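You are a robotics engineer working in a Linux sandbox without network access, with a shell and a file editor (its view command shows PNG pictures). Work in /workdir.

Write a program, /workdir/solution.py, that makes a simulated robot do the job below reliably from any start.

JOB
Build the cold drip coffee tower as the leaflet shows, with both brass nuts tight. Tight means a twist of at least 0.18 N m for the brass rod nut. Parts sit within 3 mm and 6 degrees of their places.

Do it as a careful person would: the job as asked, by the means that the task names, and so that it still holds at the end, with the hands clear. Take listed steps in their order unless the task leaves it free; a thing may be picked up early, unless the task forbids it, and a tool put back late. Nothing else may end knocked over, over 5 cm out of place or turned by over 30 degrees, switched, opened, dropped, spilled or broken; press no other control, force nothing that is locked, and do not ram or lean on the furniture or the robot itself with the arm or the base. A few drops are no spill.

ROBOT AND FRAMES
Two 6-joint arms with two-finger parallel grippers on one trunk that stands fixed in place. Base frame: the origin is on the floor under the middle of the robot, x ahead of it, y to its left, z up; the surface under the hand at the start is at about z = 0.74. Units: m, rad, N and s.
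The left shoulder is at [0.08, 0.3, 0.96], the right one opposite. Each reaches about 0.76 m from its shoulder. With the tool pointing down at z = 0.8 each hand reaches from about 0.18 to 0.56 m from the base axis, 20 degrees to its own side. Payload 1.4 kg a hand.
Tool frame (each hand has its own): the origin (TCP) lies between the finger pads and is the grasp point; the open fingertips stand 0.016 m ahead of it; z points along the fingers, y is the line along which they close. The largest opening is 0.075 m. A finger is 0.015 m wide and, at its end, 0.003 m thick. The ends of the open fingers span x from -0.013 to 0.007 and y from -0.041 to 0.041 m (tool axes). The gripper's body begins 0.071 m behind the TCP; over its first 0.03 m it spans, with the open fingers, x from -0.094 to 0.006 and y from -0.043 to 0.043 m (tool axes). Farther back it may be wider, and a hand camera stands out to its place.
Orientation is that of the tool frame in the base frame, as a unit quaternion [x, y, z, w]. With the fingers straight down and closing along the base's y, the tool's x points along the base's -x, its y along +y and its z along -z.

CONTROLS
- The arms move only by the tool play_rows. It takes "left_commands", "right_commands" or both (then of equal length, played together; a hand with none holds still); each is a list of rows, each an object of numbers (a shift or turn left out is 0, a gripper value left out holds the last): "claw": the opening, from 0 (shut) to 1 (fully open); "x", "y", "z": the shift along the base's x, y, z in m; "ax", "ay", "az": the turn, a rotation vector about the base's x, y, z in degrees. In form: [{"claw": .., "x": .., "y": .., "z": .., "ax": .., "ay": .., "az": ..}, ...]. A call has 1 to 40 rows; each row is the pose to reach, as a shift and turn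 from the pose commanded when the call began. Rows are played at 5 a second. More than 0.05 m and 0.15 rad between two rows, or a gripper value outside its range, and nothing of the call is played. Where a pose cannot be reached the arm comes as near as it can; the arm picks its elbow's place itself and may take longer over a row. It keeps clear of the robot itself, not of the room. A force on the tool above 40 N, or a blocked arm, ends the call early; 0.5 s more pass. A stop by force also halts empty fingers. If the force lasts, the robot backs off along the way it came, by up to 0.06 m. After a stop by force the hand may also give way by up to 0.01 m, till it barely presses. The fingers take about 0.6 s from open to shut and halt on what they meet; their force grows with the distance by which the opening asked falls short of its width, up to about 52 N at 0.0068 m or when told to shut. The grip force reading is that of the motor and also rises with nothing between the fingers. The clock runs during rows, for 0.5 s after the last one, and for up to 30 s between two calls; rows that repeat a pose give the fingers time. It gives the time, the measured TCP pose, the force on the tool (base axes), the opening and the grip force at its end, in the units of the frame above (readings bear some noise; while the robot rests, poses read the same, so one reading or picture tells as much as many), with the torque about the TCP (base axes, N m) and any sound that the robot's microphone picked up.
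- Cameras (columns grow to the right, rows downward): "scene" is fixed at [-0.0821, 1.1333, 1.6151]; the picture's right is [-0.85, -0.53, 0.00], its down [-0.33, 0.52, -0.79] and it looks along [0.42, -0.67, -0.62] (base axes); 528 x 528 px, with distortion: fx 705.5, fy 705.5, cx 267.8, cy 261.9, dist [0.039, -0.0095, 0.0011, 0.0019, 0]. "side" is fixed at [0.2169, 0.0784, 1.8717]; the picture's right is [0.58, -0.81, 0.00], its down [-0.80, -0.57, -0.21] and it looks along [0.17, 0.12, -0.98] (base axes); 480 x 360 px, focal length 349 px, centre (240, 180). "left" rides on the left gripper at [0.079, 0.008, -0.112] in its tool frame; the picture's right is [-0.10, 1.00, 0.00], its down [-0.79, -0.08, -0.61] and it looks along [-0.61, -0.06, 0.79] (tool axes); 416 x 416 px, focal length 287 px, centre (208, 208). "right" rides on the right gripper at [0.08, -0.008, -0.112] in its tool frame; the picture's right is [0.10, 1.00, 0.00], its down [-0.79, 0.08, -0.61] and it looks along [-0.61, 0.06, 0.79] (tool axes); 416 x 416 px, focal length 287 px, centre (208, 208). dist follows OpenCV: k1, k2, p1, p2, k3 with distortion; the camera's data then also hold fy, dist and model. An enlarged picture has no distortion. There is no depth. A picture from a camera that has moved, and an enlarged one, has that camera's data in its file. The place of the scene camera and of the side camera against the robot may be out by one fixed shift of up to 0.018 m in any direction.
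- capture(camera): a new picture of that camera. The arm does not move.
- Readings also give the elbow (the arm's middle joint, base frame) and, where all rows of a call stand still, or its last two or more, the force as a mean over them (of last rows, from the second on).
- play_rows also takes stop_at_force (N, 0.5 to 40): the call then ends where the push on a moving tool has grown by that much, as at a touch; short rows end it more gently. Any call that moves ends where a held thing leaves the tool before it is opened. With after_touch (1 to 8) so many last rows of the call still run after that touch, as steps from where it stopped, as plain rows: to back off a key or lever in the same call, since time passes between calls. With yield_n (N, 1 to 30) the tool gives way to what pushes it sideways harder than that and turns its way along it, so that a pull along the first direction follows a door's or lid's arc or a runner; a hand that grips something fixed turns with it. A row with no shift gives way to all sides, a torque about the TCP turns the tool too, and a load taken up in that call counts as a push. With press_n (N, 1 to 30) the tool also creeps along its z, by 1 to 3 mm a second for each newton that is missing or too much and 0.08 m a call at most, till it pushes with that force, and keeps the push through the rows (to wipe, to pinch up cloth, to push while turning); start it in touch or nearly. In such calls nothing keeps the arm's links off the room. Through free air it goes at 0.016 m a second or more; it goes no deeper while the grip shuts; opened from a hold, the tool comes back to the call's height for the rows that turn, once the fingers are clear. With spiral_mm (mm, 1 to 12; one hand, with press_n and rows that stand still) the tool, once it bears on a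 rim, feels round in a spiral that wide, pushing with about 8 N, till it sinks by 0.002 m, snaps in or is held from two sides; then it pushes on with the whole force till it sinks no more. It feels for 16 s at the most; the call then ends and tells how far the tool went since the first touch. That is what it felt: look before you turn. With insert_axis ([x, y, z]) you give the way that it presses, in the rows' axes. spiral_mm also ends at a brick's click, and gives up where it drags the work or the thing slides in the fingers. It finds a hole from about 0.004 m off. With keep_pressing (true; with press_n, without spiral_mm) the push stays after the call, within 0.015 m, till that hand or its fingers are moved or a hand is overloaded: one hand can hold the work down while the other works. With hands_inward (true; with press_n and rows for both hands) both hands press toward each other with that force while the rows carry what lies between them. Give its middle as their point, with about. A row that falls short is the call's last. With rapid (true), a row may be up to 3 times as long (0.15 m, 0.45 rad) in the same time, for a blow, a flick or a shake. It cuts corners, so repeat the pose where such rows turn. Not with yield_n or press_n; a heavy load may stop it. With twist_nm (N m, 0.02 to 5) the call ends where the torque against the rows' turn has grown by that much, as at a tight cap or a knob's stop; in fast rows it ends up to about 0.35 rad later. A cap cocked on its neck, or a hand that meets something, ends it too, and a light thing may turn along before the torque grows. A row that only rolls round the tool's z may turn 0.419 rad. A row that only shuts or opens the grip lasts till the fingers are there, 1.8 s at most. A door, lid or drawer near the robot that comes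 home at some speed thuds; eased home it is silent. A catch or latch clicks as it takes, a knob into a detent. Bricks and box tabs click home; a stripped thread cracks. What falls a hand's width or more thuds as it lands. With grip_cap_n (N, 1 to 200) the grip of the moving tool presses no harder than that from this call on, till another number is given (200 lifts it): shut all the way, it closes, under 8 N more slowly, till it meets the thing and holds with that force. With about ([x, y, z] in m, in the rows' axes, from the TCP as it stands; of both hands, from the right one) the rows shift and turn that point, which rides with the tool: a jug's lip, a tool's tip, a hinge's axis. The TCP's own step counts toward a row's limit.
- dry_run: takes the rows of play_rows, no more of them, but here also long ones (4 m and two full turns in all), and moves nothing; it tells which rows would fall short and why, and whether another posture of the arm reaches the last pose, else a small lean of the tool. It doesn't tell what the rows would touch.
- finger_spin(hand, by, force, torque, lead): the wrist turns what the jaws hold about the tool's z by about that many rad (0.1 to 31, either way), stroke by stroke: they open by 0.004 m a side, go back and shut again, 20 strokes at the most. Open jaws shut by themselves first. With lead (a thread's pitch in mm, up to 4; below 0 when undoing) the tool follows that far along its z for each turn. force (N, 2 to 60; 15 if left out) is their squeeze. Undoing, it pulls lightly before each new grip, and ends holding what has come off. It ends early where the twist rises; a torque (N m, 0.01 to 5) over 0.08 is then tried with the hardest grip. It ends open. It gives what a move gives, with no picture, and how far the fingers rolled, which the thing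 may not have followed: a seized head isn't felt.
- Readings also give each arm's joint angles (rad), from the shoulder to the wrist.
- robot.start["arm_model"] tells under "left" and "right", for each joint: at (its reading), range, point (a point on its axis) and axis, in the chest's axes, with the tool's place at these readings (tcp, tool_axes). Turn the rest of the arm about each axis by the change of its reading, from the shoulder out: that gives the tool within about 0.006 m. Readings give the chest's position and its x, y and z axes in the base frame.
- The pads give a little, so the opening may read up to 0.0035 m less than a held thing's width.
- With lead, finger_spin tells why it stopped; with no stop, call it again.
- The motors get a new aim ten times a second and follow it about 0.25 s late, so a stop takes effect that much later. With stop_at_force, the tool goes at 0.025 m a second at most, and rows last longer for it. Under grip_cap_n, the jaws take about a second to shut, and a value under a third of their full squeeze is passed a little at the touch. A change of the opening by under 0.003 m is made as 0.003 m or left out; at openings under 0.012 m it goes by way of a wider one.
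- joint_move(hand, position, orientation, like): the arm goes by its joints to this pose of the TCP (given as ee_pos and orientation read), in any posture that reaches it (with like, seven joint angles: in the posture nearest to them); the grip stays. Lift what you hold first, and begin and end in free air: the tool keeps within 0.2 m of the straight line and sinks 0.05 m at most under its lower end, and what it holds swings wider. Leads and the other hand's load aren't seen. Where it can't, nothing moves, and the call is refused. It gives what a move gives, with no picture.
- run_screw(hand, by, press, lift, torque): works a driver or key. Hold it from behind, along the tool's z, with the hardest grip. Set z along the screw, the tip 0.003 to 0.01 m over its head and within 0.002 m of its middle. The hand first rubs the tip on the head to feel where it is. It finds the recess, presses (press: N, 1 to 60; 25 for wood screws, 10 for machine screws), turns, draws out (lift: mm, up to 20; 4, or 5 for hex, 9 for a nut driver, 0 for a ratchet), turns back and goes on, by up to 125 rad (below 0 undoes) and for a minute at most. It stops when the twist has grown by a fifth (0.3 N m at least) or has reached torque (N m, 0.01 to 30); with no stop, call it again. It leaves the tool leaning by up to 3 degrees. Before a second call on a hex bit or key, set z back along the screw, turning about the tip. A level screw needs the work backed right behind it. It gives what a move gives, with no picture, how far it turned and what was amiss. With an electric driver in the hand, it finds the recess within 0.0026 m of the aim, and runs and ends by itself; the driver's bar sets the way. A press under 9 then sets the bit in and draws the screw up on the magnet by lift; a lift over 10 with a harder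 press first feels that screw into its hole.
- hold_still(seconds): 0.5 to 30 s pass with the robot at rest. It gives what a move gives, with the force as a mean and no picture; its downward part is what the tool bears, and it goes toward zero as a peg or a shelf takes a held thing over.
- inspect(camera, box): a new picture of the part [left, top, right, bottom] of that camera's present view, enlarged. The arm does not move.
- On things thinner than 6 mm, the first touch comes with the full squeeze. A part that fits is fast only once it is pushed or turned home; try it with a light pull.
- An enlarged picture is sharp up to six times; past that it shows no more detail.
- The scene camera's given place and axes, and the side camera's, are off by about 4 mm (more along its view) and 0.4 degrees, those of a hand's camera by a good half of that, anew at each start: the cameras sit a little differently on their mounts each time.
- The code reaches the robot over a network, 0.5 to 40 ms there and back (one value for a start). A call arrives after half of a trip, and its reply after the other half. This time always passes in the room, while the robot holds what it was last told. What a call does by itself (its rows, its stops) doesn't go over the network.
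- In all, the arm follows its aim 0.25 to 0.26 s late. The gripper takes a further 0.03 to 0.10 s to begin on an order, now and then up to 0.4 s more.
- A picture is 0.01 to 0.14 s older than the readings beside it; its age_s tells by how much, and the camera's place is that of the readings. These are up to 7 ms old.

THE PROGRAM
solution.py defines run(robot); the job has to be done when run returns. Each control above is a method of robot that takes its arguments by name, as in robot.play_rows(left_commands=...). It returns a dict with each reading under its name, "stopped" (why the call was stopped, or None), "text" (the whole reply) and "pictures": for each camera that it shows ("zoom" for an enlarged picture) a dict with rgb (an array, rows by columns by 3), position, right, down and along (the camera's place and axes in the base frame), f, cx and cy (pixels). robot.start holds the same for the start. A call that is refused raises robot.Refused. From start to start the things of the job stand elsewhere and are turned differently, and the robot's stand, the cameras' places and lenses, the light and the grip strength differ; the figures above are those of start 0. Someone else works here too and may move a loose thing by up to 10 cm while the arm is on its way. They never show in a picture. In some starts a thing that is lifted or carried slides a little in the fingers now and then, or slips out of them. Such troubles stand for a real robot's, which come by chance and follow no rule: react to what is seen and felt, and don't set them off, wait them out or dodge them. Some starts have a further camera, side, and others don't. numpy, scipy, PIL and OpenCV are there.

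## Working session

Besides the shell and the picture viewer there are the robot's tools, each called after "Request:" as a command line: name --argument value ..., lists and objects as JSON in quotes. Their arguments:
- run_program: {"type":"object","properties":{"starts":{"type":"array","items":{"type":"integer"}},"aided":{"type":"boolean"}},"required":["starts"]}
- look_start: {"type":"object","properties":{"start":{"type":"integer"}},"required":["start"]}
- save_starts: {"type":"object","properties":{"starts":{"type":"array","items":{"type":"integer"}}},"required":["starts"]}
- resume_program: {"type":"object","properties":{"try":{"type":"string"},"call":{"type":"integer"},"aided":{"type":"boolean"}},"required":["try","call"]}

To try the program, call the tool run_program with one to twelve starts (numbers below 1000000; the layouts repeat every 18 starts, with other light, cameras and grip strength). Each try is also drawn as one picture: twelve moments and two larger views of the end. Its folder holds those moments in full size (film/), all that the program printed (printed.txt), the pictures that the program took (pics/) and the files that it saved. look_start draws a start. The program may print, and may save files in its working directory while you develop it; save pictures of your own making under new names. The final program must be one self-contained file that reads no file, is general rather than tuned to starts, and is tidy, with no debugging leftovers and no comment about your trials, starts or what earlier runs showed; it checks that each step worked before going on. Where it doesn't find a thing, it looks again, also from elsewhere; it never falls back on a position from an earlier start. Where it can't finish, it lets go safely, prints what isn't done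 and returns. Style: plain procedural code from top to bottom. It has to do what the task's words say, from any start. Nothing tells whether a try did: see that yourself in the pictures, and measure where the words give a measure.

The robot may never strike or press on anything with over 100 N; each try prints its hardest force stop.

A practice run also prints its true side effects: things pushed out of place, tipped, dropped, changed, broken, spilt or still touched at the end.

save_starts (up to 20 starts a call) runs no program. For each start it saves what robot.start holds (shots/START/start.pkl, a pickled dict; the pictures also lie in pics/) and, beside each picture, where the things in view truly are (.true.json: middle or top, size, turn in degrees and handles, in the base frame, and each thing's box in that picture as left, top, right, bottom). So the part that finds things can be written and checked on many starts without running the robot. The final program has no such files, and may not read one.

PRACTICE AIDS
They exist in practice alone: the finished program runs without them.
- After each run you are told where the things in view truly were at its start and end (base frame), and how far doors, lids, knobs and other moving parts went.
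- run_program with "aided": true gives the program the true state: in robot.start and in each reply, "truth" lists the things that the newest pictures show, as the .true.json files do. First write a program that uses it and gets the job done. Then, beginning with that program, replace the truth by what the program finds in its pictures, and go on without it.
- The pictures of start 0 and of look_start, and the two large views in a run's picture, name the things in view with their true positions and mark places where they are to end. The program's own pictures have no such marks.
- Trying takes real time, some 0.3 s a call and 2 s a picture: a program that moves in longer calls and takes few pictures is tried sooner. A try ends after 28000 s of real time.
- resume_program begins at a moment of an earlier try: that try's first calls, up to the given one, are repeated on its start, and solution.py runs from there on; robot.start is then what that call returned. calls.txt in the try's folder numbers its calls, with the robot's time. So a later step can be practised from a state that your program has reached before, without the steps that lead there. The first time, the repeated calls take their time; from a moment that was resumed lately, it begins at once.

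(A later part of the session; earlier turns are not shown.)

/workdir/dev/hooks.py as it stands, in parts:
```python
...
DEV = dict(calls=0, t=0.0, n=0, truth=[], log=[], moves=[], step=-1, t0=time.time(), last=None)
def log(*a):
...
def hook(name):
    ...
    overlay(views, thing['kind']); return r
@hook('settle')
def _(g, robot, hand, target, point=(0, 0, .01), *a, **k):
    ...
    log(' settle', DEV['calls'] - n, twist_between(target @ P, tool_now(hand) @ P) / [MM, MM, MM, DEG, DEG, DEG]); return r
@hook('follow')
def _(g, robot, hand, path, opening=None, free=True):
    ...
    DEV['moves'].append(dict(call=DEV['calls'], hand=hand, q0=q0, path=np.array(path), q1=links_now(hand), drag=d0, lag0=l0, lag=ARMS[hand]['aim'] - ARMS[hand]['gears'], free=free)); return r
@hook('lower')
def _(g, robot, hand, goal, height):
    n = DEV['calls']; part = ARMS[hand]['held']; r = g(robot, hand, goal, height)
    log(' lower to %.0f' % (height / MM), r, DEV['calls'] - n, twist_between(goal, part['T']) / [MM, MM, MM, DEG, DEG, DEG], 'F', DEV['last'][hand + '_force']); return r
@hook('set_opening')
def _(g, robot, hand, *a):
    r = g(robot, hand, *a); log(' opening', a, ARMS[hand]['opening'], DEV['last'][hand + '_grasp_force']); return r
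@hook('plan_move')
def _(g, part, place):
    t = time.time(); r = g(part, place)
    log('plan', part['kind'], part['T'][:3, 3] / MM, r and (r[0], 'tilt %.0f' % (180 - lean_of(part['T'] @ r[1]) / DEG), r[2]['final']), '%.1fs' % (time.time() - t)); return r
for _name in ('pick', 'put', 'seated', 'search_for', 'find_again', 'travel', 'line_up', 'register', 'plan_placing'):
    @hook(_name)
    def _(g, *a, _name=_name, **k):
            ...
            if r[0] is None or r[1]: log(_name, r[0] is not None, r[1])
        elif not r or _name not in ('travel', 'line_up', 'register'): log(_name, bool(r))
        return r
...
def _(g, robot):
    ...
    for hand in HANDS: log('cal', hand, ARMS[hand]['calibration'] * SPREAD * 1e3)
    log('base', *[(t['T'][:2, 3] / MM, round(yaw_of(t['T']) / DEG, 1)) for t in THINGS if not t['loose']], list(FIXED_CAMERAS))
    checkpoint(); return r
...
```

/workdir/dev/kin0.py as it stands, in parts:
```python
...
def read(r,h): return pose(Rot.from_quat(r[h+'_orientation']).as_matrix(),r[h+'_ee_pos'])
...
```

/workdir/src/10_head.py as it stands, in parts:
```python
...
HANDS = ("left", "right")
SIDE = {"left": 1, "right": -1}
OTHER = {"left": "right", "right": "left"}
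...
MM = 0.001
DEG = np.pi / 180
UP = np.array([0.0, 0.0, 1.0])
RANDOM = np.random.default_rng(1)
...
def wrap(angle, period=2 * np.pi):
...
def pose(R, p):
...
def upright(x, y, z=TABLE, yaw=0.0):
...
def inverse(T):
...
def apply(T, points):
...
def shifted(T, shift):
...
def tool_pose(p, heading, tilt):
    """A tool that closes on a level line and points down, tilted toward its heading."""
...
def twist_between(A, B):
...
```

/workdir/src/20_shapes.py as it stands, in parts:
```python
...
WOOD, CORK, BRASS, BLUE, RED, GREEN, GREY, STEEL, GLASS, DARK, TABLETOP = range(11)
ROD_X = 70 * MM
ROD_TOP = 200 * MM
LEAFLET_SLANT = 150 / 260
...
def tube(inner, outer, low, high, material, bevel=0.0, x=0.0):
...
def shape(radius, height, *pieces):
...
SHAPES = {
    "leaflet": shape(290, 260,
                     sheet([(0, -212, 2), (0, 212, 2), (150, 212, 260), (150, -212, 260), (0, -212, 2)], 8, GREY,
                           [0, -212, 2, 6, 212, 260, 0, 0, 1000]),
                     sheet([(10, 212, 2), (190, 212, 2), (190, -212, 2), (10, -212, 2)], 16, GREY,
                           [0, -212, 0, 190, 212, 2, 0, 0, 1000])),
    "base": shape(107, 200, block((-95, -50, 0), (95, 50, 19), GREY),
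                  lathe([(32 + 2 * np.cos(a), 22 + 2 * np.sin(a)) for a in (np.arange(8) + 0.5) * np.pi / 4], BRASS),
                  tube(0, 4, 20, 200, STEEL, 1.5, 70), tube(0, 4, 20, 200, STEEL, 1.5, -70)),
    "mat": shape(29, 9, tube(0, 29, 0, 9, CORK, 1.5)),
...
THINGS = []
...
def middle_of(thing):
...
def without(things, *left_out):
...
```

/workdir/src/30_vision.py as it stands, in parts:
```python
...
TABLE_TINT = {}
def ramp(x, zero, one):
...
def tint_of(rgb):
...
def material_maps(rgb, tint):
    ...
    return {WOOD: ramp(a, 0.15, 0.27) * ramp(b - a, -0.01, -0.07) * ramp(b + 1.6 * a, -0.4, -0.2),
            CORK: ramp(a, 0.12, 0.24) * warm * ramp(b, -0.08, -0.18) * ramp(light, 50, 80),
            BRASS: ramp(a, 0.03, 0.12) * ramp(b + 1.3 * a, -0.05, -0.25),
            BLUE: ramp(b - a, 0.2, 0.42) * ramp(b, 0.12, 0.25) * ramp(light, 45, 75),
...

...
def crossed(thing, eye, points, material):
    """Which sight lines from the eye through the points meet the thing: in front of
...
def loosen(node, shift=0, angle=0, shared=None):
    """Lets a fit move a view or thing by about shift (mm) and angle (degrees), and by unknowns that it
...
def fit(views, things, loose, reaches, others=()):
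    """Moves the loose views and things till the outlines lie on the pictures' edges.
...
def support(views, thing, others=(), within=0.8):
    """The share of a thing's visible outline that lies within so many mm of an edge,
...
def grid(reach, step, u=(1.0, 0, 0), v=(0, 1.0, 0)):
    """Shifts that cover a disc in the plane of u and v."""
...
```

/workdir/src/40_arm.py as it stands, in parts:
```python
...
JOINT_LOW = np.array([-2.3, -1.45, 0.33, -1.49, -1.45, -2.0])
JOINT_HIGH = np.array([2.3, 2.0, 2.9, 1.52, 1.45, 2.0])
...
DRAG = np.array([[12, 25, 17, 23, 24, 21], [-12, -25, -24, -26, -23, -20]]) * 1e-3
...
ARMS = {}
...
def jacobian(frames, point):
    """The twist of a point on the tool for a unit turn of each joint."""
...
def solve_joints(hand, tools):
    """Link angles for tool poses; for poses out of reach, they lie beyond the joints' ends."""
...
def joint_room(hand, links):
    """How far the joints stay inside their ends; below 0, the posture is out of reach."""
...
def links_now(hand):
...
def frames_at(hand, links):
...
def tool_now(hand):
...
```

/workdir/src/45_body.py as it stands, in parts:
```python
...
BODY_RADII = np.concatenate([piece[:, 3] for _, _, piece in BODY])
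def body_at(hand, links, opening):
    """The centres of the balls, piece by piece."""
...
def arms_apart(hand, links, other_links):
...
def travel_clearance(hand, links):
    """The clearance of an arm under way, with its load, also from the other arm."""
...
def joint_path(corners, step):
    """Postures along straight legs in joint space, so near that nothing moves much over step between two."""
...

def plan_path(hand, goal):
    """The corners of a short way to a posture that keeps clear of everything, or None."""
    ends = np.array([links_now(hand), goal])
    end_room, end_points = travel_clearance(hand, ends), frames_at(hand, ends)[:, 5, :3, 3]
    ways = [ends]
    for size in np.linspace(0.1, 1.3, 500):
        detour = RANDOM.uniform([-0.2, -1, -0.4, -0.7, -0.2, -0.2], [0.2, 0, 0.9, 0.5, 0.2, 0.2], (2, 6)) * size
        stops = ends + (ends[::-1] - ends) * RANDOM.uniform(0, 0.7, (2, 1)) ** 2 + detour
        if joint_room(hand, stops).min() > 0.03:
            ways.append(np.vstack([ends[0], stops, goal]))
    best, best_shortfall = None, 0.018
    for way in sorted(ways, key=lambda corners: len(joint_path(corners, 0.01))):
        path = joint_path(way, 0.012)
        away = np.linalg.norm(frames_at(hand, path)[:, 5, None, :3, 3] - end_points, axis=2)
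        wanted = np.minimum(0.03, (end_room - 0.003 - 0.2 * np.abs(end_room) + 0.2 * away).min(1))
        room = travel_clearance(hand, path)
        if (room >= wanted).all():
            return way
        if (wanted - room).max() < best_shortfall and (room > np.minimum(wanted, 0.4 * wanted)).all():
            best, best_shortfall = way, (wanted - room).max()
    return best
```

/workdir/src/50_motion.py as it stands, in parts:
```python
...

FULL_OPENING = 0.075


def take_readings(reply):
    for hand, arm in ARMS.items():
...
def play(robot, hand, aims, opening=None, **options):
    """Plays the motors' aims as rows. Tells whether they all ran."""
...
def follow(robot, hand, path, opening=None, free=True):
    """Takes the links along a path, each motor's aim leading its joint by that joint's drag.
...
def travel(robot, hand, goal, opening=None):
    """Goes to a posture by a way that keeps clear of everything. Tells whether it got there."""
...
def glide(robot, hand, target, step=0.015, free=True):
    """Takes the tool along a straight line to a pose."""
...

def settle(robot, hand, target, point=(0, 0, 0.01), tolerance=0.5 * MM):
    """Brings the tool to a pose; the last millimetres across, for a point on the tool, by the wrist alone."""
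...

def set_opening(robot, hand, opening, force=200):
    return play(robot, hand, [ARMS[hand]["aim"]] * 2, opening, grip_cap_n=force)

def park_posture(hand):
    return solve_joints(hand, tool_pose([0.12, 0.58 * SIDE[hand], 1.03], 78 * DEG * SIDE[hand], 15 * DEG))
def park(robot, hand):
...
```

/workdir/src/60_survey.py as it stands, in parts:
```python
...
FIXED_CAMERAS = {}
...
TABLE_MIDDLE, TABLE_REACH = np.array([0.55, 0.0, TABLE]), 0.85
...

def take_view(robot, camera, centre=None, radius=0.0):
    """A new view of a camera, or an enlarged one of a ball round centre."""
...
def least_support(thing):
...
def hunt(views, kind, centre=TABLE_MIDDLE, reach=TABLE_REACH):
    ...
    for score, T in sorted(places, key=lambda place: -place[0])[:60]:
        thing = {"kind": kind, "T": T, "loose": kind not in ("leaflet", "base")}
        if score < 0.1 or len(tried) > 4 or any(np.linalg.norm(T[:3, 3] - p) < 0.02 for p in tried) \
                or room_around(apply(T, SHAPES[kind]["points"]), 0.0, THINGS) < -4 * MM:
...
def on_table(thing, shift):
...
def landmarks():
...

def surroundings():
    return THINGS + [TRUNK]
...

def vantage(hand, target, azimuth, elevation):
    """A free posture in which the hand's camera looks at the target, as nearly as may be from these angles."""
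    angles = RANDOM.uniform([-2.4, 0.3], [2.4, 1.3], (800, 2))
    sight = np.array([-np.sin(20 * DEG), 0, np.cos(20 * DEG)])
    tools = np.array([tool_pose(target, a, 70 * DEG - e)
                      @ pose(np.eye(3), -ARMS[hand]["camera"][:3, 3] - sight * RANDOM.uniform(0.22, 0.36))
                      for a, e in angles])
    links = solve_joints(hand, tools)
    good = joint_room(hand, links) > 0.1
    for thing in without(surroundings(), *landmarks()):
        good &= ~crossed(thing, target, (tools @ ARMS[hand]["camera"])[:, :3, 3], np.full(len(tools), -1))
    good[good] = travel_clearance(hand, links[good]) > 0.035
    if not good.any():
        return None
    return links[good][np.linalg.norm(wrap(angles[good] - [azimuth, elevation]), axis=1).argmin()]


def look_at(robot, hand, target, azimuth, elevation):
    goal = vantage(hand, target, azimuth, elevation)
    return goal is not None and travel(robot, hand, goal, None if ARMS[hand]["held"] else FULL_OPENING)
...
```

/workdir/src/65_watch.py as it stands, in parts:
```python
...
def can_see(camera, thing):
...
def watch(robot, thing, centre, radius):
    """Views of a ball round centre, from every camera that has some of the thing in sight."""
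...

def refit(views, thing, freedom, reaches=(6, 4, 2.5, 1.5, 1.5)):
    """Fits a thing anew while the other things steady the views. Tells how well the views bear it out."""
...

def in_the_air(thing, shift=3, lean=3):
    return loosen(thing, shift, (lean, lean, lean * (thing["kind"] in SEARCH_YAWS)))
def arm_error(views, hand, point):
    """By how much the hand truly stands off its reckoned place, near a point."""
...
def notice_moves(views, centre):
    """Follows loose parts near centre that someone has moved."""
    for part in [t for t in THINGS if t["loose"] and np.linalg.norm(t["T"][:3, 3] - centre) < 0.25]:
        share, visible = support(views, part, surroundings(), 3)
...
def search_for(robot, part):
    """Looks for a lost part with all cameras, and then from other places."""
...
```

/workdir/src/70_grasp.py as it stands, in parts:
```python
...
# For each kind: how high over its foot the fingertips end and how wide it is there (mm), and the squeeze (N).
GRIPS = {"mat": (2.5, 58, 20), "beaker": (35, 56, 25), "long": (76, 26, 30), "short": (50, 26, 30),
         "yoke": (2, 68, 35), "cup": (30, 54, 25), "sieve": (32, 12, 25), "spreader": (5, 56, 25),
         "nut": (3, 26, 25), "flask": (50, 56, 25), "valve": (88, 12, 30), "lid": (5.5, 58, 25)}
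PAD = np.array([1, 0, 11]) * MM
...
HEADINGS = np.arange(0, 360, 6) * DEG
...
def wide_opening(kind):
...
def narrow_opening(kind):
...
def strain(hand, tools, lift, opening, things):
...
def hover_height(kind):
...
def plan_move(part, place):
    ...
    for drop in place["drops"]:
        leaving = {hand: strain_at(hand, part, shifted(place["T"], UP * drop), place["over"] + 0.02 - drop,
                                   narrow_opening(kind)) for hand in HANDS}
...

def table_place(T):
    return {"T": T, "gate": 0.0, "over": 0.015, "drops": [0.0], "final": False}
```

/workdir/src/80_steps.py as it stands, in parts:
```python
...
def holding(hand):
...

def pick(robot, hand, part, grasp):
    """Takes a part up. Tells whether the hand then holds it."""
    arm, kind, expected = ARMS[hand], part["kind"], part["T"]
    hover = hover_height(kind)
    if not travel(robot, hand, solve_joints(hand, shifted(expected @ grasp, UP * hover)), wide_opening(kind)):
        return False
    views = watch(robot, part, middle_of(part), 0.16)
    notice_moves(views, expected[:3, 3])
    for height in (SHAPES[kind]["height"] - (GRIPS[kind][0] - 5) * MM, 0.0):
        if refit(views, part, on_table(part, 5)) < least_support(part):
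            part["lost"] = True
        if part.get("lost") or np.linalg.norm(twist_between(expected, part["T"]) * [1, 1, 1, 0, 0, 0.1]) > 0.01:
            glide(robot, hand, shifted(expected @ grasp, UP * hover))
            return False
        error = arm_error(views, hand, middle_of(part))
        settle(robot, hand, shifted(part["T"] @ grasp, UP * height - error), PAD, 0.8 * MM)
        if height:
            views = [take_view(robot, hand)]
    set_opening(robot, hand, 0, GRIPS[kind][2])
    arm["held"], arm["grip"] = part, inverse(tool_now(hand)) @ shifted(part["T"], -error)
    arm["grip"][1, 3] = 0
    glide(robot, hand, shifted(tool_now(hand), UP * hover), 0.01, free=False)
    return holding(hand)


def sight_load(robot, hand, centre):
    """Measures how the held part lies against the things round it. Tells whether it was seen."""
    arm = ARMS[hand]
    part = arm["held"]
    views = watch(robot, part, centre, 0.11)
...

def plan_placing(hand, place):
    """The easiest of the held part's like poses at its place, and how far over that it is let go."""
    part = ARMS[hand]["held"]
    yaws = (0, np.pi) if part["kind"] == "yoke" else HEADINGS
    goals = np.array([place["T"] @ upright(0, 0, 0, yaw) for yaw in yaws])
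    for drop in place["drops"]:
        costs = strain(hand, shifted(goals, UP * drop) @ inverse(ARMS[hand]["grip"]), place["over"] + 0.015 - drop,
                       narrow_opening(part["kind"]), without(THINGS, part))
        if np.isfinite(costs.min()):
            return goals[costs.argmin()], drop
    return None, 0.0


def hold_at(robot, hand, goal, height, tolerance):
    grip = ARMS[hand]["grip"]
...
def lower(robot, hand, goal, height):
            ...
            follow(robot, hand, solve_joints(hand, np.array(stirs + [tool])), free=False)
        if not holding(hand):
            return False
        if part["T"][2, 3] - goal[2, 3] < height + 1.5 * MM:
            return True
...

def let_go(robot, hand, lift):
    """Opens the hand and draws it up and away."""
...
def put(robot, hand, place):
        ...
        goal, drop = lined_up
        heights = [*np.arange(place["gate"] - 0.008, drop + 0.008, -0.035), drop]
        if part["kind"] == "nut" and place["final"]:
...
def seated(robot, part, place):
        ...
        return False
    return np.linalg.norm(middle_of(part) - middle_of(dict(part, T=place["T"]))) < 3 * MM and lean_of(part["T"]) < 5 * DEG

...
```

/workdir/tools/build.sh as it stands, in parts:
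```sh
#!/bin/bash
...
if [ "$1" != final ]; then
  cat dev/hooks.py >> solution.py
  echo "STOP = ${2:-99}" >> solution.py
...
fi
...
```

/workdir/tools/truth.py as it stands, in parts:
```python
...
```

```bash
cd /workdir
python3 - <<'E'
def sub(f,a,b,new):
    s=open(f).read(); i=s.index(a); j=s.index(b,i+1) if b else len(s); open(f,'w').write(s[:i]+new+s[j:])
def rep(f,a,b):
    s=open(f).read(); assert a in s,a; open(f,'w').write(s.replace(a,b))
open('tools/ed.py','w').write('''def sub(f,a,b,new):
    f=[g for g in __import__("glob").glob("/workdir/src/%s*"%f)][0] if f[0].isdigit() else f
    s=open(f).read(); i=s.index(a); j=s.index(b,i+1) if b else len(s); open(f,"w").write(s[:i]+new+s[j:])
def rep(f,a,b):
    f=[g for g in __import__("glob").glob("/workdir/src/%s*"%f)][0] if f[0].isdigit() else f
    s=open(f).read(); assert a in s,a; open(f,"w").write(s.replace(a,b))
''')
exec(open('tools/ed.py').read())
rep('20','ROD_TOP = 200','ROD_TOP = 202')
rep('20','shape(107, 200,','shape(107, 202,')
rep('20','(32 + 2 * np.cos(a), 22 + 2 * np.sin(a))','(32.1 + 2.5 * np.cos(a), 22 + 2 * np.sin(a))')
rep('20','tube(0, 4, 20, 200, STEEL, 1.5, 70), tube(0, 4, 20, 200, STEEL, 1.5, -70)','tube(0, 3.9, 20, 202, STEEL, 0.6, 70), tube(0, 3.9, 20, 202, STEEL, 0.6, -70)')
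sub('45','def plan_path',None,'''def plan_path(hand, goal):
    """The corners of a short way to a posture that keeps clear of everything, or None."""
    ends = np.array([links_now(hand), goal])
    end_room, end_points = travel_clearance(hand, ends), frames_at(hand, ends)[:, 5, :3, 3]
    stops = best_stops = ends + (ends[::-1] - ends) / 4
    passable, best_cost = None, np.inf
    for attempt in range(400):
        if attempt > 20 and attempt % 3:
            stops = best_stops + RANDOM.normal(0, 0.12, (2, 6)) * RANDOM.uniform(0, 1.3, (2, 1)) ** 2
        elif attempt:
            detour = RANDOM.uniform([-0.2, -1, -0.4, -0.7, -0.2, -0.2], [0.2, 0, 0.9, 0.5, 0.2, 0.2], (2, 6))
            stops = ends + (ends[::-1] - ends) * RANDOM.uniform(0, 0.7, (2, 1)) ** 2 + detour * min(1.3, 0.2 + attempt / 30)
        way = np.vstack([ends[0], stops.clip(JOINT_LOW + 0.08, JOINT_HIGH - 0.08), goal])
        for step in (0.04, 0.012):
            path = joint_path(way, step)
            away = np.linalg.norm(frames_at(hand, path)[:, 5, None, :3, 3] - end_points, axis=2)
            wanted = np.minimum(0.03, (end_room - 0.003 - 0.2 * np.abs(end_room) + 0.15 * away).min(1))
            shortfall = np.maximum(wanted - travel_clearance(hand, path), 0)
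            cost = step * (shortfall + 0.0005).sum()
            if cost > best_cost:
                break
        else:
            best_stops, best_cost = way[1:3], cost
            if (shortfall <= 0.6 * wanted.clip(0)).all():
                passable, worst = way, shortfall.max()
        if passable is not None and worst <= attempt * 0.1 * MM:
            break
    return passable


def in_the_way(hand, links, eyes, points):
    """Whether the arm, fingers aside, comes between an eye and a point."""
    large = BODY_RADII > 13 * MM
    centres = np.concatenate(body_at(hand, links, 0.0), -2)[..., large, :] - points[..., None, :]
    sight = (eyes - points)[..., None, :]
    along = np.clip((centres * sight).sum(-1) / (sight ** 2).sum(-1), 0, 1)
    return (np.linalg.norm(centres - along[..., None] * sight, axis=-1) < BODY_RADII[large] + 0.02).any(-1)


''')
sub('50','def settle','def set_opening','''def sunk(hand, links, point, z):
    """The posture in which the shoulder alone has brought a point on the tool to the height z."""
    for _ in range(2):
        frames = frames_at(hand, links)
        place = apply(frames[5], point)
        links = links + SHOULDER * (z - place[2]) / jacobian(frames, place)[2, 1]
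    return links


def poise(robot, hand, target, point, height, tolerance):
    """Brings a point on the tool about so high over its target that a dip would take it there.
    The last millimetres across are made by the wrist alone, which has the least friction."""
    mark = pose(np.eye(3), point)
    goal = target @ mark
    start = frames_at(hand, sunk(hand, solve_joints(hand, target), point, goal[2, 3] + height))[5]
    weights = np.array([1, 1, 1, 0.02, 0.02, 0.06])
    for attempt in range(24):
        links = links_now(hand)
        frames = frames_at(hand, sunk(hand, links, point, goal[2, 3]))
        miss = twist_between(frames[5] @ mark, goal)
        excess = apply(tool_now(hand), point)[2] - goal[2, 3] - height
        if excess < -0.6 * height:
            done = follow(robot, hand, [sunk(hand, links, point, goal[2, 3] + height)])
        elif excess > 6 * MM or np.linalg.norm(miss * [1, 1, 0, 0.25, 0.25, 0.1]) > (5 + attempt / 3) * MM:
            done = glide(robot, hand, start)
        else:
            J = jacobian(frames, apply(frames[5], point))[:, [1, 3, 4, 5]] * weights[:, None]
            step = np.linalg.solve(J.T @ J + 0.0005 * np.eye(4), J.T @ (miss * weights))
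            if np.linalg.norm(J @ step) < tolerance * (1 + attempt / 20):
                break
            step[np.linalg.norm(J * step, axis=0) < 0.5 * tolerance] = 0
            done = follow(robot, hand, [links + np.r_[0, 0, 0, step[1:]]])
        if not done:
            return False
    return True


def dip(robot, hand, point, z, slack=0.8 * MM):
    """Sinks a point on the tool to the height z by the shoulder alone, while friction holds the
    other joints. It presses with a few newtons at the most. Tells whether it got there."""
    arm = ARMS[hand]
    for _ in range(8):
        if apply(tool_now(hand), point)[2] < z + slack:
            return True
        lag = arm["aim"][1] - arm["gears"][1]
        if lag > MOST_LAG - 0.004:
            break
        rest = (sunk(hand, links_now(hand), point, z) - links_now(hand))[1]
        first = max(lag, 0.7 * DRAG[0, 1])
        leads = np.linspace(first, min(first + max(rest, 0.005), MOST_LAG), 2 + int(min(rest, 0.03) / 0.008))
        if not play(robot, hand, [arm["aim"] + SHOULDER * (lead - lag) for lead in (*leads, leads[-1])]):
            break
    return apply(tool_now(hand), point)[2] < z + slack


''')
rep('50','FULL_OPENING = 0.075\n','FULL_OPENING = 0.075\nSHOULDER = np.eye(6)[1]\nMOST_LAG = 0.05\n')
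sub('50','def park_posture',None,'')
rep('60','def take_view(','''def park(robot, hand, points=TABLE_MIDDLE + grid(0.5, 0.05) * [0.5, 1, 0]):
    """Folds an arm away at its side, where it hides the fewest of the points from the fixed cameras."""
    postures = np.array([(yaw * SIDE[hand], -0.45, 1.95, 1.4, 0, 0) for yaw in (1.3, 0.7, 1.9)])
    hidden = sum(in_the_way(hand, postures[:, None], lens["T"][:3, 3], points).mean(1) for lens in FIXED_CAMERAS.values())
    goal = postures[np.argmin(hidden + np.array([0, 0.02, 0.05]))]
    return np.abs(links_now(hand) - goal).max() < 0.2 or travel(robot, hand, goal)


def take_view(''')
sub('60','def vantage','def look_at','''def vantage(hand, target, azimuth, elevation):
    """A free posture in which the hand's camera looks at the target, as nearly as may be from these angles."""
    angles = RANDOM.uniform([-2.4, 0.25], [2.4, 1.3], (1200, 2))
    sight = np.array([-np.sin(20 * DEG), 0, np.cos(20 * DEG)])
    tools = np.array([tool_pose(target, a, 70 * DEG - e)
                      @ pose(np.eye(3), -ARMS[hand]["camera"][:3, 3] - sight * RANDOM.uniform(0.24, 0.42))
                      for a, e in angles])
    links, eyes = solve_joints(hand, tools), (tools @ ARMS[hand]["camera"])[:, :3, 3]
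    good = (joint_room(hand, links) > 0.1) & ~in_the_way(OTHER[hand], links_now(OTHER[hand]), eyes, target)
    for thing in without(surroundings(), *landmarks()):
        good &= ~crossed(thing, target, eyes, np.full(len(tools), -1))
    good[good] = (travel_clearance(hand, links[good]) > 0.035) & (arms_apart(hand, links[good], links_now(OTHER[hand])) > 0.1)
    if not good.any():
        return None
    hiding = sum(in_the_way(hand, links[good], lens["T"][:3, 3], target) for lens in FIXED_CAMERAS.values())
    return links[good][(np.linalg.norm(wrap(angles[good] - [azimuth, elevation]), axis=1) + 0.4 * hiding).argmin()]


''')
sub('65','def refit','def in_the_air','''def tower():
    return [thing for thing in THINGS if "seat" in thing]


def loosen_tower():
    """Lets the base slide on the table, with what sits on it."""
    base, loose = the("base")["T"], []
    for thing in tower():
        thing["T"] = base @ thing["seat"]
        basis = np.eye(6)[:, [0, 1, 5]]
        basis[:3, 2] = np.cross(UP, thing["T"][:3, 3] - base[:3, 3])
        play_in_seat = (0.5, 0.5, 0) if thing["kind"] != "base" else 0
        loose.append(loosen(thing, play_in_seat, 0, ("tower", np.zeros(3), basis * [1.5 * MM, 1.5 * MM, DEG])))
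    return loose


def refit(views, thing, freedom, reaches=(6, 4, 2.5, 1.5, 1.5)):
    """Fits a thing and the tower anew while the other things steady the views.
    Tells how well the views bear the thing out."""
    loose = [loosen(view, *((1.5, 0.2) if view["camera"] in HANDS else (0.3, 0))) for view in views]
    fit(views, landmarks(), loose + loosen_tower() + [freedom], reaches, surroundings())
    return support(views, thing, surroundings(), 1.2)[0]


''')
rep('60','''        thing = {"kind": kind, "T": T, "loose": kind not in ("leaflet", "base")}
''','''        thing = {"kind": kind, "T": T, "seat": np.eye(4)} if kind == "base" else {"kind": kind, "T": T}
''')
rep('60','def surroundings','''def loose_parts():
    return [thing for thing in landmarks() if "seat" not in thing]


def the(kind):
    return next(thing for thing in THINGS if thing["kind"] == kind)


def surroundings''')
rep('65','[t for t in THINGS if t["loose"] and np','[t for t in loose_parts() if np')
sub('80','def pick','def sight_load','''def pick(robot, hand, part, grasp):
    """Takes a part up. Tells whether the hand then holds it."""
    arm, kind, expected = ARMS[hand], part["kind"], part["T"]
    hover = hover_height(kind)
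    if not travel(robot, hand, solve_joints(hand, shifted(expected @ grasp, UP * hover)), wide_opening(kind)):
        return False
    views = watch(robot, part, middle_of(part), 0.16)
    notice_moves(views, expected[:3, 3])
    for height in (SHAPES[kind]["height"] - (GRIPS[kind][0] - 8) * MM, 0.0):
        if refit(views, part, on_table(part, 5)) < least_support(part):
            part["lost"] = True
        if part.get("lost") or np.linalg.norm(twist_between(expected, part["T"]) * [1, 1, 1, 0, 0, 0.1]) > 0.01:
            glide(robot, hand, shifted(expected @ grasp, UP * hover))
            return False
        error = arm_error(views, hand, middle_of(part))
        target = shifted(part["T"] @ grasp, -error)
        if height:
            glide(robot, hand, shifted(target, UP * height))
            views = [take_view(robot, hand)]
    poise(robot, hand, target, PAD, 5 * MM, 1.1 * MM)
    dip(robot, hand, PAD, apply(target, PAD)[2])
    set_opening(robot, hand, 0, GRIPS[kind][2])
    arm["held"], arm["grip"] = part, inverse(tool_now(hand)) @ shifted(part["T"], -error)
    arm["grip"][1, 3] = 0
    glide(robot, hand, shifted(tool_now(hand), UP * hover), 0.01, free=False)
    return holding(hand)


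''')
sub('80','def hold_at','def let_go','''def hold_over(robot, hand, mouth, height, tolerance):
    grip = ARMS[hand]["grip"]
    return poise(robot, hand, mouth @ inverse(grip), grip[:3, 3], height, tolerance) and holding(hand)


def line_up(robot, hand, place):
    """Brings the held part just over the mouth of its fit. Returns its goal and drop, or None."""
    arm = ARMS[hand]
    part = arm["held"]
    turned, drop = plan_placing(hand, place)
    if turned is None:
        return None
    above = shifted(pose_of(place) @ turned, UP * (place["over"] + 0.02)) @ inverse(arm["grip"])
    if not (travel(robot, hand, solve_joints(hand, above)) and holding(hand)):
        return None
    centre = pose_of(place)[:3, 3] + UP * place["over"]
    if "seat" in place and not can_see(OTHER[hand], part):
        heading = np.arctan2(-above[0, 1], above[1, 1])
        look_at(robot, OTHER[hand], centre, heading + SIDE[hand] * np.pi / 2, 0.4)
    for look in range(5):
        believed = inverse(pose_of(place)) @ part["T"]
        if not sight_load(robot, hand, centre):
            return None
        goal = pose_of(place) @ turned
        surprise = twist_between(believed, inverse(pose_of(place)) @ part["T"])
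        if look and np.linalg.norm(surprise * [1, 1, 0.5, 0.03, 0.03, 0.06 * (part["kind"] == "yoke")]) < 2 * MM:
            break
        if not hold_over(robot, hand, shifted(goal, UP * place["over"]), 7 * MM, 1.5 * MM):
            return None
    return (goal, drop) if hold_over(robot, hand, shifted(goal, UP * place["gate"]), 6 * MM, 0.45 * MM) else None


def lower(robot, hand, goal, gate, drop):
    """Lowers the held part through the mouth of its fit, to the height drop over its goal."""
    part, grip = ARMS[hand]["held"], ARMS[hand]["grip"]
    foot, floor = grip[:3, 3], goal[2, 3] + drop
    if gate - drop > 7 * MM and not dip(robot, hand, foot, goal[2, 3] + gate - 7 * MM, 2.5 * MM):
        return False
    while part["T"][2, 3] > floor + 12 * MM:
        z = max(part["T"][2, 3] - 0.03, floor + 5 * MM)
        glide(robot, hand, shifted(goal, UP * (z - goal[2, 3])) @ inverse(grip), 0.006, free=False)
        if part["T"][2, 3] > z + 7 * MM or not holding(hand):
            return False
    dip(robot, hand, foot, floor - 2 * MM)
    return holding(hand) and part["T"][2, 3] < floor + 2.5 * MM


''')
sub('80','def plan_placing','def hold_over','''def plan_placing(hand, place):
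    """The easiest of the turns that the held part may have at its place, and how far over that it is let go."""
    part = ARMS[hand]["held"]
    turns = np.array([upright(0, 0, 0, yaw) for yaw in ((0, np.pi) if part["kind"] == "yoke" else HEADINGS)])
    for drop in place["drops"]:
        costs = strain(hand, shifted(pose_of(place) @ turns, UP * drop) @ inverse(ARMS[hand]["grip"]),
                       place["over"] + 0.015 - drop, narrow_opening(part["kind"]), without(THINGS, part))
        if np.isfinite(costs.min()):
            return turns[costs.argmin()], drop
    return None, 0.0


''')
sub('80','        heights = [*np','        if not holding(hand):\n            return False\n        glide','''        if part["kind"] == "nut" and "seat" in place:
            part["tight"] = screw_on(robot, hand, goal)
            break
        if lower(robot, hand, goal, place["gate"], drop):
            break
''')
rep('80','T=place["T"]','T=pose_of(place)')
rep('70','shifted(place["T"], UP * drop)','shifted(pose_of(place), UP * drop)')
sub('70','def table_place',None,'''def table_place(T):
    return {"T": T, "gate": 0.0, "over": 0.015, "drops": [0.0]}


def pose_of(place):
    return the("base")["T"] @ place["seat"] if "seat" in place else place["T"]


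''')
rep('70','"mat": (2.5,','"mat": (3.5,')
sub('90','STEPS =','def run','''STEPS = (("mat", 0, 20, 24, 24), ("beaker", 0, 29, 29, 29), ("long", 1, 20, 202, 202), ("long", -1, 20, 202, 202),
         ("yoke", 0, 108, 202, 202), ("cup", 0, 103, 118, 118), ("sieve", 0, 106, 122, 159),
         ("spreader", 0, 154, 159, 159), ("short", 1, 118, 202, 202), ("short", -1, 118, 202, 202),
         ("yoke", 0, 180, 202, 202), ("nut", 1, 190, 202, 202), ("nut", -1, 190, 202, 202),
         ("flask", 0, 175, 190, 206), ("valve", 0, 178, 194, 261), ("lid", 0, 256, 282, 282))


def do_step(robot, kind, side, seat, gate, over):
    """Brings one part to its place on the tower. Tells whether it is seen to sit there."""
    place = {"seat": upright(side * ROD_X, 0, seat * MM), "gate": (gate - seat) * MM, "over": (over - seat) * MM,
             "drops": [drop * MM for drop in (0, 1.5, 3, 8, 16, 30) if drop <= gate - seat]}
    part = max((thing for thing in loose_parts() if thing["kind"] == kind),
               key=lambda thing: side * apply(inverse(pose_of(place)), thing["T"][:3, 3])[0])
    for _ in range(8):
        if part.pop("lost", False) and not search_for(robot, part):
            return False
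        plan = plan_move(part, place)
        if plan is None:
            return False
        hand, grasp, target = plan
        park(robot, OTHER[hand], np.array([middle_of(part), pose_of(target)[:3, 3]]))
        if pick(robot, hand, part, grasp) and put(robot, hand, target):
            seated(robot, part, target)
            if target is place:
                part["seat"] = place["seat"]
                return True
        elif ARMS[hand]["held"]:
            return False
    return False


''')
h='dev/hooks.py'
sub(h,"@hook('settle')","@hook('follow')",'''@hook('poise')
def _(g, robot, hand, target, point, *a, **k):
    n = DEV['calls']; r = g(robot, hand, target, point, *a, **k); P = pose(np.eye(3), point); G = target @ P
    log(' poise', DEV['calls'] - n, twist_between(G, frames_at(hand, sunk(hand, links_now(hand), point, G[2, 3]))[5] @ P) / [MM, MM, MM, DEG, DEG, DEG], 'h %.1f' % ((apply(tool_now(hand), point)[2] - G[2, 3]) / MM)); return r
@hook('dip')
def _(g, robot, hand, point, z, *a):
    n = DEV['calls']; q = links_now(hand); r = g(robot, hand, point, z, *a)
    log(' dip', r, DEV['calls'] - n, '%.1f' % ((apply(tool_now(hand), point)[2] - z) / MM), 'dq', ((links_now(hand) - q) * 1e3).round().astype(int), 'lag', ((ARMS[hand]['aim'] - ARMS[hand]['gears']) * 1e3).round().astype(int)); return r
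''')
sub(h,"@hook('lower')","@hook('set_opening')",'''@hook('lower')
def _(g, robot, hand, goal, *a):
    n = DEV['calls']; part = ARMS[hand]['held']; r = g(robot, hand, goal, *a)
    log(' lower', r, DEV['calls'] - n, twist_between(goal, part['T']) / [MM, MM, MM, DEG, DEG, DEG], 'F', DEV['last'][hand + '_force']); return r
@hook('seated')
def _(g, robot, part, *a):
    r = g(robot, part, *a); c = middle_of(part)
    for t in sorted(DEV['truth'], key=lambda t: np.linalg.norm(t['centre'] - c))[:1]: log(' TRUTH', t['name'], t['centre'], t['foot_top_z'], t['tilt'], t['yaw'])
    return r
''')
rep(h,"r[2]['final']","'seat' in r[2]")
rep(h,"if not t['loose']]","if t['kind'] in ('base', 'leaflet')]")
rep(h,"'register', 'plan_placing')","'look_at', 'plan_placing')")
rep(h,"('travel', 'line_up', 'register')","('travel', 'line_up', 'look_at')")
E
tools/build.sh dev; cat > /tmp/t.py <<'E'
exec(open('/workdir/tools/dbg.py').read())
V,D=load('runs/009_start4/v0107*'); b=the('base'); p=apply(b['T'],[0,0,.02]); ims=[]
V2,D2=load('runs/009_start0/v0166*'); p2=apply(the('base')['T'],[0,0,.02])
for v,q in [(v,p) for v in V]+[(v,p2) for v in V2]:
    I=crop(v,[],q,.05,260); ims.append(I)
    a,bb=tint_of(v['raw']); a=a-TABLE_TINT[v['camera']][0]; bb=bb-TABLE_TINT[v['camera']][1]
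    ims.append(crop(dict(v,raw=np.dstack([v['maps'][CORK],v['maps'][BRASS],v['maps'][GREY]])*255),[],q,.05,260))
save(ims,4)
E
python3 /tmp/t.py
```

```text
1780 solution.py
```

View /tmp/m.png

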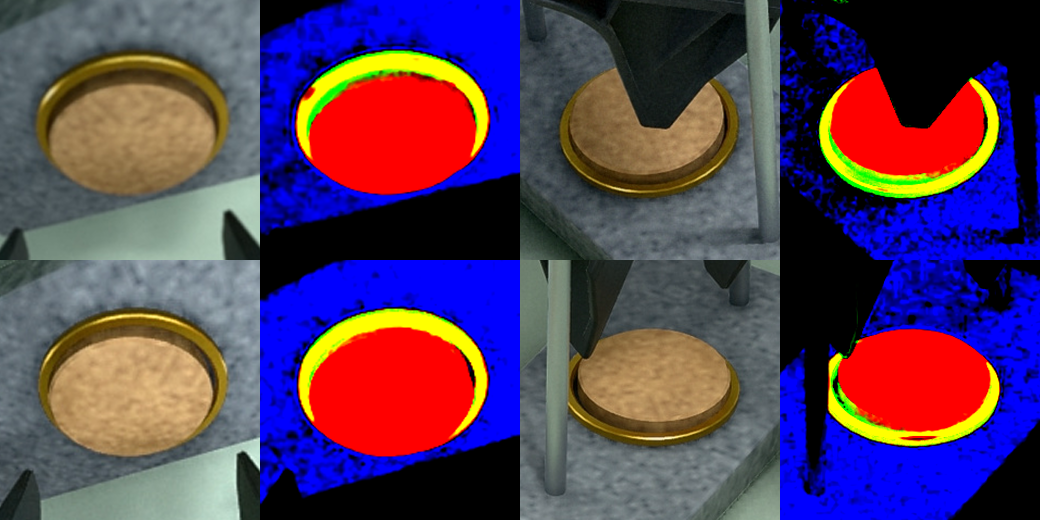

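```bash
cd /workdir && python3 - <<'E'
exec(open('tools/ed.py').read())
rep('30','ramp(b, -0.08, -0.18) * ramp(light, 50, 80),','ramp(b, -0.08, -0.18) * ramp(light, 50, 80)\n            * ramp(b + 1.3 * a, -0.4, -0.22),')
E
tools/build.sh dev
```

```text
1781 solution.py
```

Request:
run_program --starts '[4,3,13]' --aided true

```text
start 4: the program ran to its end; ended at 331 s after 226 calls; force stops 0; side effects: ct long1 is still touched; picture: runs/010_start4/film.png
truly, at the start (base frame, m): cork mat middle [0.515, 0.509, 0.744], turned -33.0 degrees; red banded beaker middle [0.545, -0.423, 0.772], turned -155.0 degrees; long wooden spindle middle [0.559, 0.327, 0.784], turned -139.0 degrees; short wooden spindle middle [0.553, 0.134, 0.771], turned 12.0 degrees; wooden yoke middle [0.557, 0.228, 0.745], turned -9.0 degrees; long wooden spindle middle [0.41, -0.263, 0.784], turned 108.0 degrees; short wooden spindle middle [0.618, -0.226, 0.771], turned 131.0 degrees; wooden yoke middle [0.483, -0.171, 0.745], turned -94.0 degrees; green banded grounds cup middle [0.319, 0.286, 0.768], turned 165.0 degrees; blue banded water flask middle [0.746, 0.312, 0.783], turned 34.0 degrees; steel stem sieve middle [0.356, 0.162, 0.761], turned -134.0 degrees; white drip spreader middle [0.351, -0.358, 0.747], turned 71.0 degrees; blue drip valve middle [0.555, -0.184, 0.792], turned -88.0 degrees; wooden flask lid middle [0.398, 0.47, 0.747], turned -145.0 degrees; brass rod nut middle [0.348, 0.073, 0.748], turned 174.0 degrees; brass rod nut middle [0.347, -0.007, 0.748], turned -112.0 degrees
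truly, at the end (base frame, m): cork mat middle [0.455, 0.061, 0.764], turned -76.0 degrees; red banded beaker middle [0.453, 0.06, 0.801], turned -137.0 degrees; long wooden spindle middle [0.091, 0.425, 0.993], turned -64.0 degrees; short wooden spindle middle [0.553, 0.134, 0.771], turned 12.0 degrees; wooden yoke middle [0.557, 0.228, 0.745], turned -9.0 degrees; long wooden spindle middle [0.41, -0.263, 0.784], turned 108.0 degrees; short wooden spindle middle [0.618, -0.226, 0.771], turned 131.0 degrees; wooden yoke middle [0.483, -0.171, 0.745], turned -94.0 degrees; green banded grounds cup middle [0.319, 0.286, 0.768], turned 165.0 degrees; blue banded water flask middle [0.746, 0.312, 0.783], turned 34.0 degrees; steel stem sieve middle [0.356, 0.162, 0.761], turned -134.0 degrees; white drip spreader middle [0.351, -0.358, 0.747], turned 71.0 degrees; blue drip valve middle [0.555, -0.184, 0.792], turned -88.0 degrees; wooden flask lid middle [0.398, 0.47, 0.747], turned -145.0 degrees; brass rod nut middle [0.348, 0.073, 0.748], turned 174.0 degrees; brass rod nut middle [0.347, -0.007, 0.748], turned -112.0 degrees
Not done: long, long, yoke, cup, sieve, spreader, short, short, yoke, nut, nut, flask, valve, lid
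step 2  226   331 end real 511

start 3: the program ran to its end; ended at 871 s after 665 calls; force stops 0; side effects: ct nut1 is still touched; picture: runs/010_start3/film.png
truly, at the start (base frame, m): cork mat middle [0.624, 0.123, 0.744], turned -88.0 degrees; red banded beaker middle [0.555, -0.117, 0.772], turned 150.0 degrees; long wooden spindle middle [0.454, 0.241, 0.784], turned -79.0 degrees; short wooden spindle middle [0.401, 0.461, 0.771], turned 68.0 degrees; wooden yoke middle [0.509, 0.368, 0.745], turned -74.0 degrees; long wooden spindle middle [0.697, -0.167, 0.784], turned 13.0 degrees; short wooden spindle middle [0.411, -0.2, 0.771], turned -1.0 degrees; wooden yoke middle [0.33, -0.095, 0.745], turned -101.0 degrees; green banded grounds cup middle [0.342, 0.372, 0.768], turned -73.0 degrees; blue banded water flask middle [0.393, 0.165, 0.783], turned -7.0 degrees; steel stem sieve middle [0.596, 0.0, 0.761], turned -147.0 degrees; white drip spreader middle [0.489, -0.314, 0.747], turned 163.0 degrees; blue drip valve middle [0.601, -0.234, 0.792], turned 171.0 degrees; wooden flask lid middle [0.618, 0.261, 0.747], turned -86.0 degrees; brass rod nut middle [0.629, 0.361, 0.748], turned 172.0 degrees; brass rod nut middle [0.413, 0.103, 0.748], turned 173.0 degrees
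truly, at the end (base frame, m): cork mat middle [0.506, 0.11, 0.764], turned -80.0 degrees; red banded beaker middle [0.508, 0.117, 0.801], turned 145.0 degrees; long wooden spindle middle [0.505, 0.18, 0.804], turned -80.0 degrees; short wooden spindle middle [0.505, 0.18, 0.889], turned 32.0 degrees; wooden yoke middle [0.505, 0.111, 0.925], turned -90.0 degrees; long wooden spindle middle [0.505, 0.04, 0.804], turned 37.0 degrees; short wooden spindle middle [0.505, 0.04, 0.889], turned 27.0 degrees; wooden yoke middle [0.505, 0.11, 0.853], turned -90.0 degrees; green banded grounds cup middle [0.506, 0.111, 0.87], turned -133.0 degrees; blue banded water flask middle [0.393, 0.165, 0.783], turned -7.0 degrees; steel stem sieve middle [0.505, 0.112, 0.867], turned -170.0 degrees; white drip spreader middle [0.505, 0.111, 0.899], turned -143.0 degrees; blue drip valve middle [0.601, -0.234, 0.792], turned 171.0 degrees; wooden flask lid middle [0.618, 0.261, 0.747], turned -86.0 degrees; brass rod nut middle [0.504, 0.181, 0.956], turned 153.0 degrees; brass rod nut middle [0.413, 0.103, 0.748], turned 173.0 degrees
step 11  665   871 end real 1594

start 13: the program ran to its end; ended at 310 s after 193 calls; force stops 0; side effects: ct long1 is still touched; picture: runs/010_start13/film.png
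truly, at the start (base frame, m): cork mat middle [0.337, 0.055, 0.744], turned 102.0 degrees; red banded beaker middle [0.396, -0.216, 0.772], turned 11.0 degrees; long wooden spindle middle [0.607, 0.333, 0.784], turned -41.0 degrees; short wooden spindle middle [0.585, 0.27, 0.771], turned 85.0 degrees; wooden yoke middle [0.376, 0.338, 0.745], turned 111.0 degrees; long wooden spindle middle [0.733, -0.379, 0.784], turned -98.0 degrees; short wooden spindle middle [0.632, -0.189, 0.771], turned -105.0 degrees; wooden yoke middle [0.493, -0.35, 0.745], turned -91.0 degrees; green banded grounds cup middle [0.418, 0.155, 0.768], turned -20.0 degrees; blue banded water flask middle [0.516, 0.349, 0.783], turned 132.0 degrees; steel stem sieve middle [0.612, -0.042, 0.761], turned 11.0 degrees; white drip spreader middle [0.387, -0.482, 0.747], turned 136.0 degrees; blue drip valve middle [0.347, -0.371, 0.792], turned 46.0 degrees; wooden flask lid middle [0.612, 0.495, 0.747], turned -73.0 degrees; brass rod nut middle [0.315, 0.175, 0.748], turned -150.0 degrees; brass rod nut middle [0.413, -0.078, 0.748], turned -99.0 degrees
truly, at the end (base frame, m): cork mat middle [0.504, 0.011, 0.764], turned 66.0 degrees; red banded beaker middle [0.507, 0.015, 0.801], turned 5.0 degrees; long wooden spindle middle [0.09, 0.432, 0.99], turned 23.0 degrees; short wooden spindle middle [0.585, 0.27, 0.771], turned 85.0 degrees; wooden yoke middle [0.376, 0.338, 0.745], turned 111.0 degrees; long wooden spindle middle [0.733, -0.379, 0.784], turned -98.0 degrees; short wooden spindle middle [0.632, -0.189, 0.771], turned -105.0 degrees; wooden yoke middle [0.493, -0.35, 0.745], turned -91.0 degrees; green banded grounds cup middle [0.418, 0.155, 0.768], turned -20.0 degrees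; blue banded water flask middle [0.516, 0.349, 0.783], turned 132.0 degrees; steel stem sieve middle [0.612, -0.042, 0.761], turned 11.0 degrees; white drip spreader middle [0.387, -0.482, 0.747], turned 136.0 degrees; blue drip valve middle [0.347, -0.371, 0.792], turned 46.0 degrees; wooden flask lid middle [0.612, 0.495, 0.747], turned -73.0 degrees; brass rod nut middle [0.315, 0.175, 0.748], turned -150.0 degrees; brass rod nut middle [0.413, -0.078, 0.748], turned -99.0 degrees
Not done: long, long, yoke, cup, sieve, spreader, short, short, yoke, nut, nut, flask, valve, lid
step 2  193   310 end real 453
```

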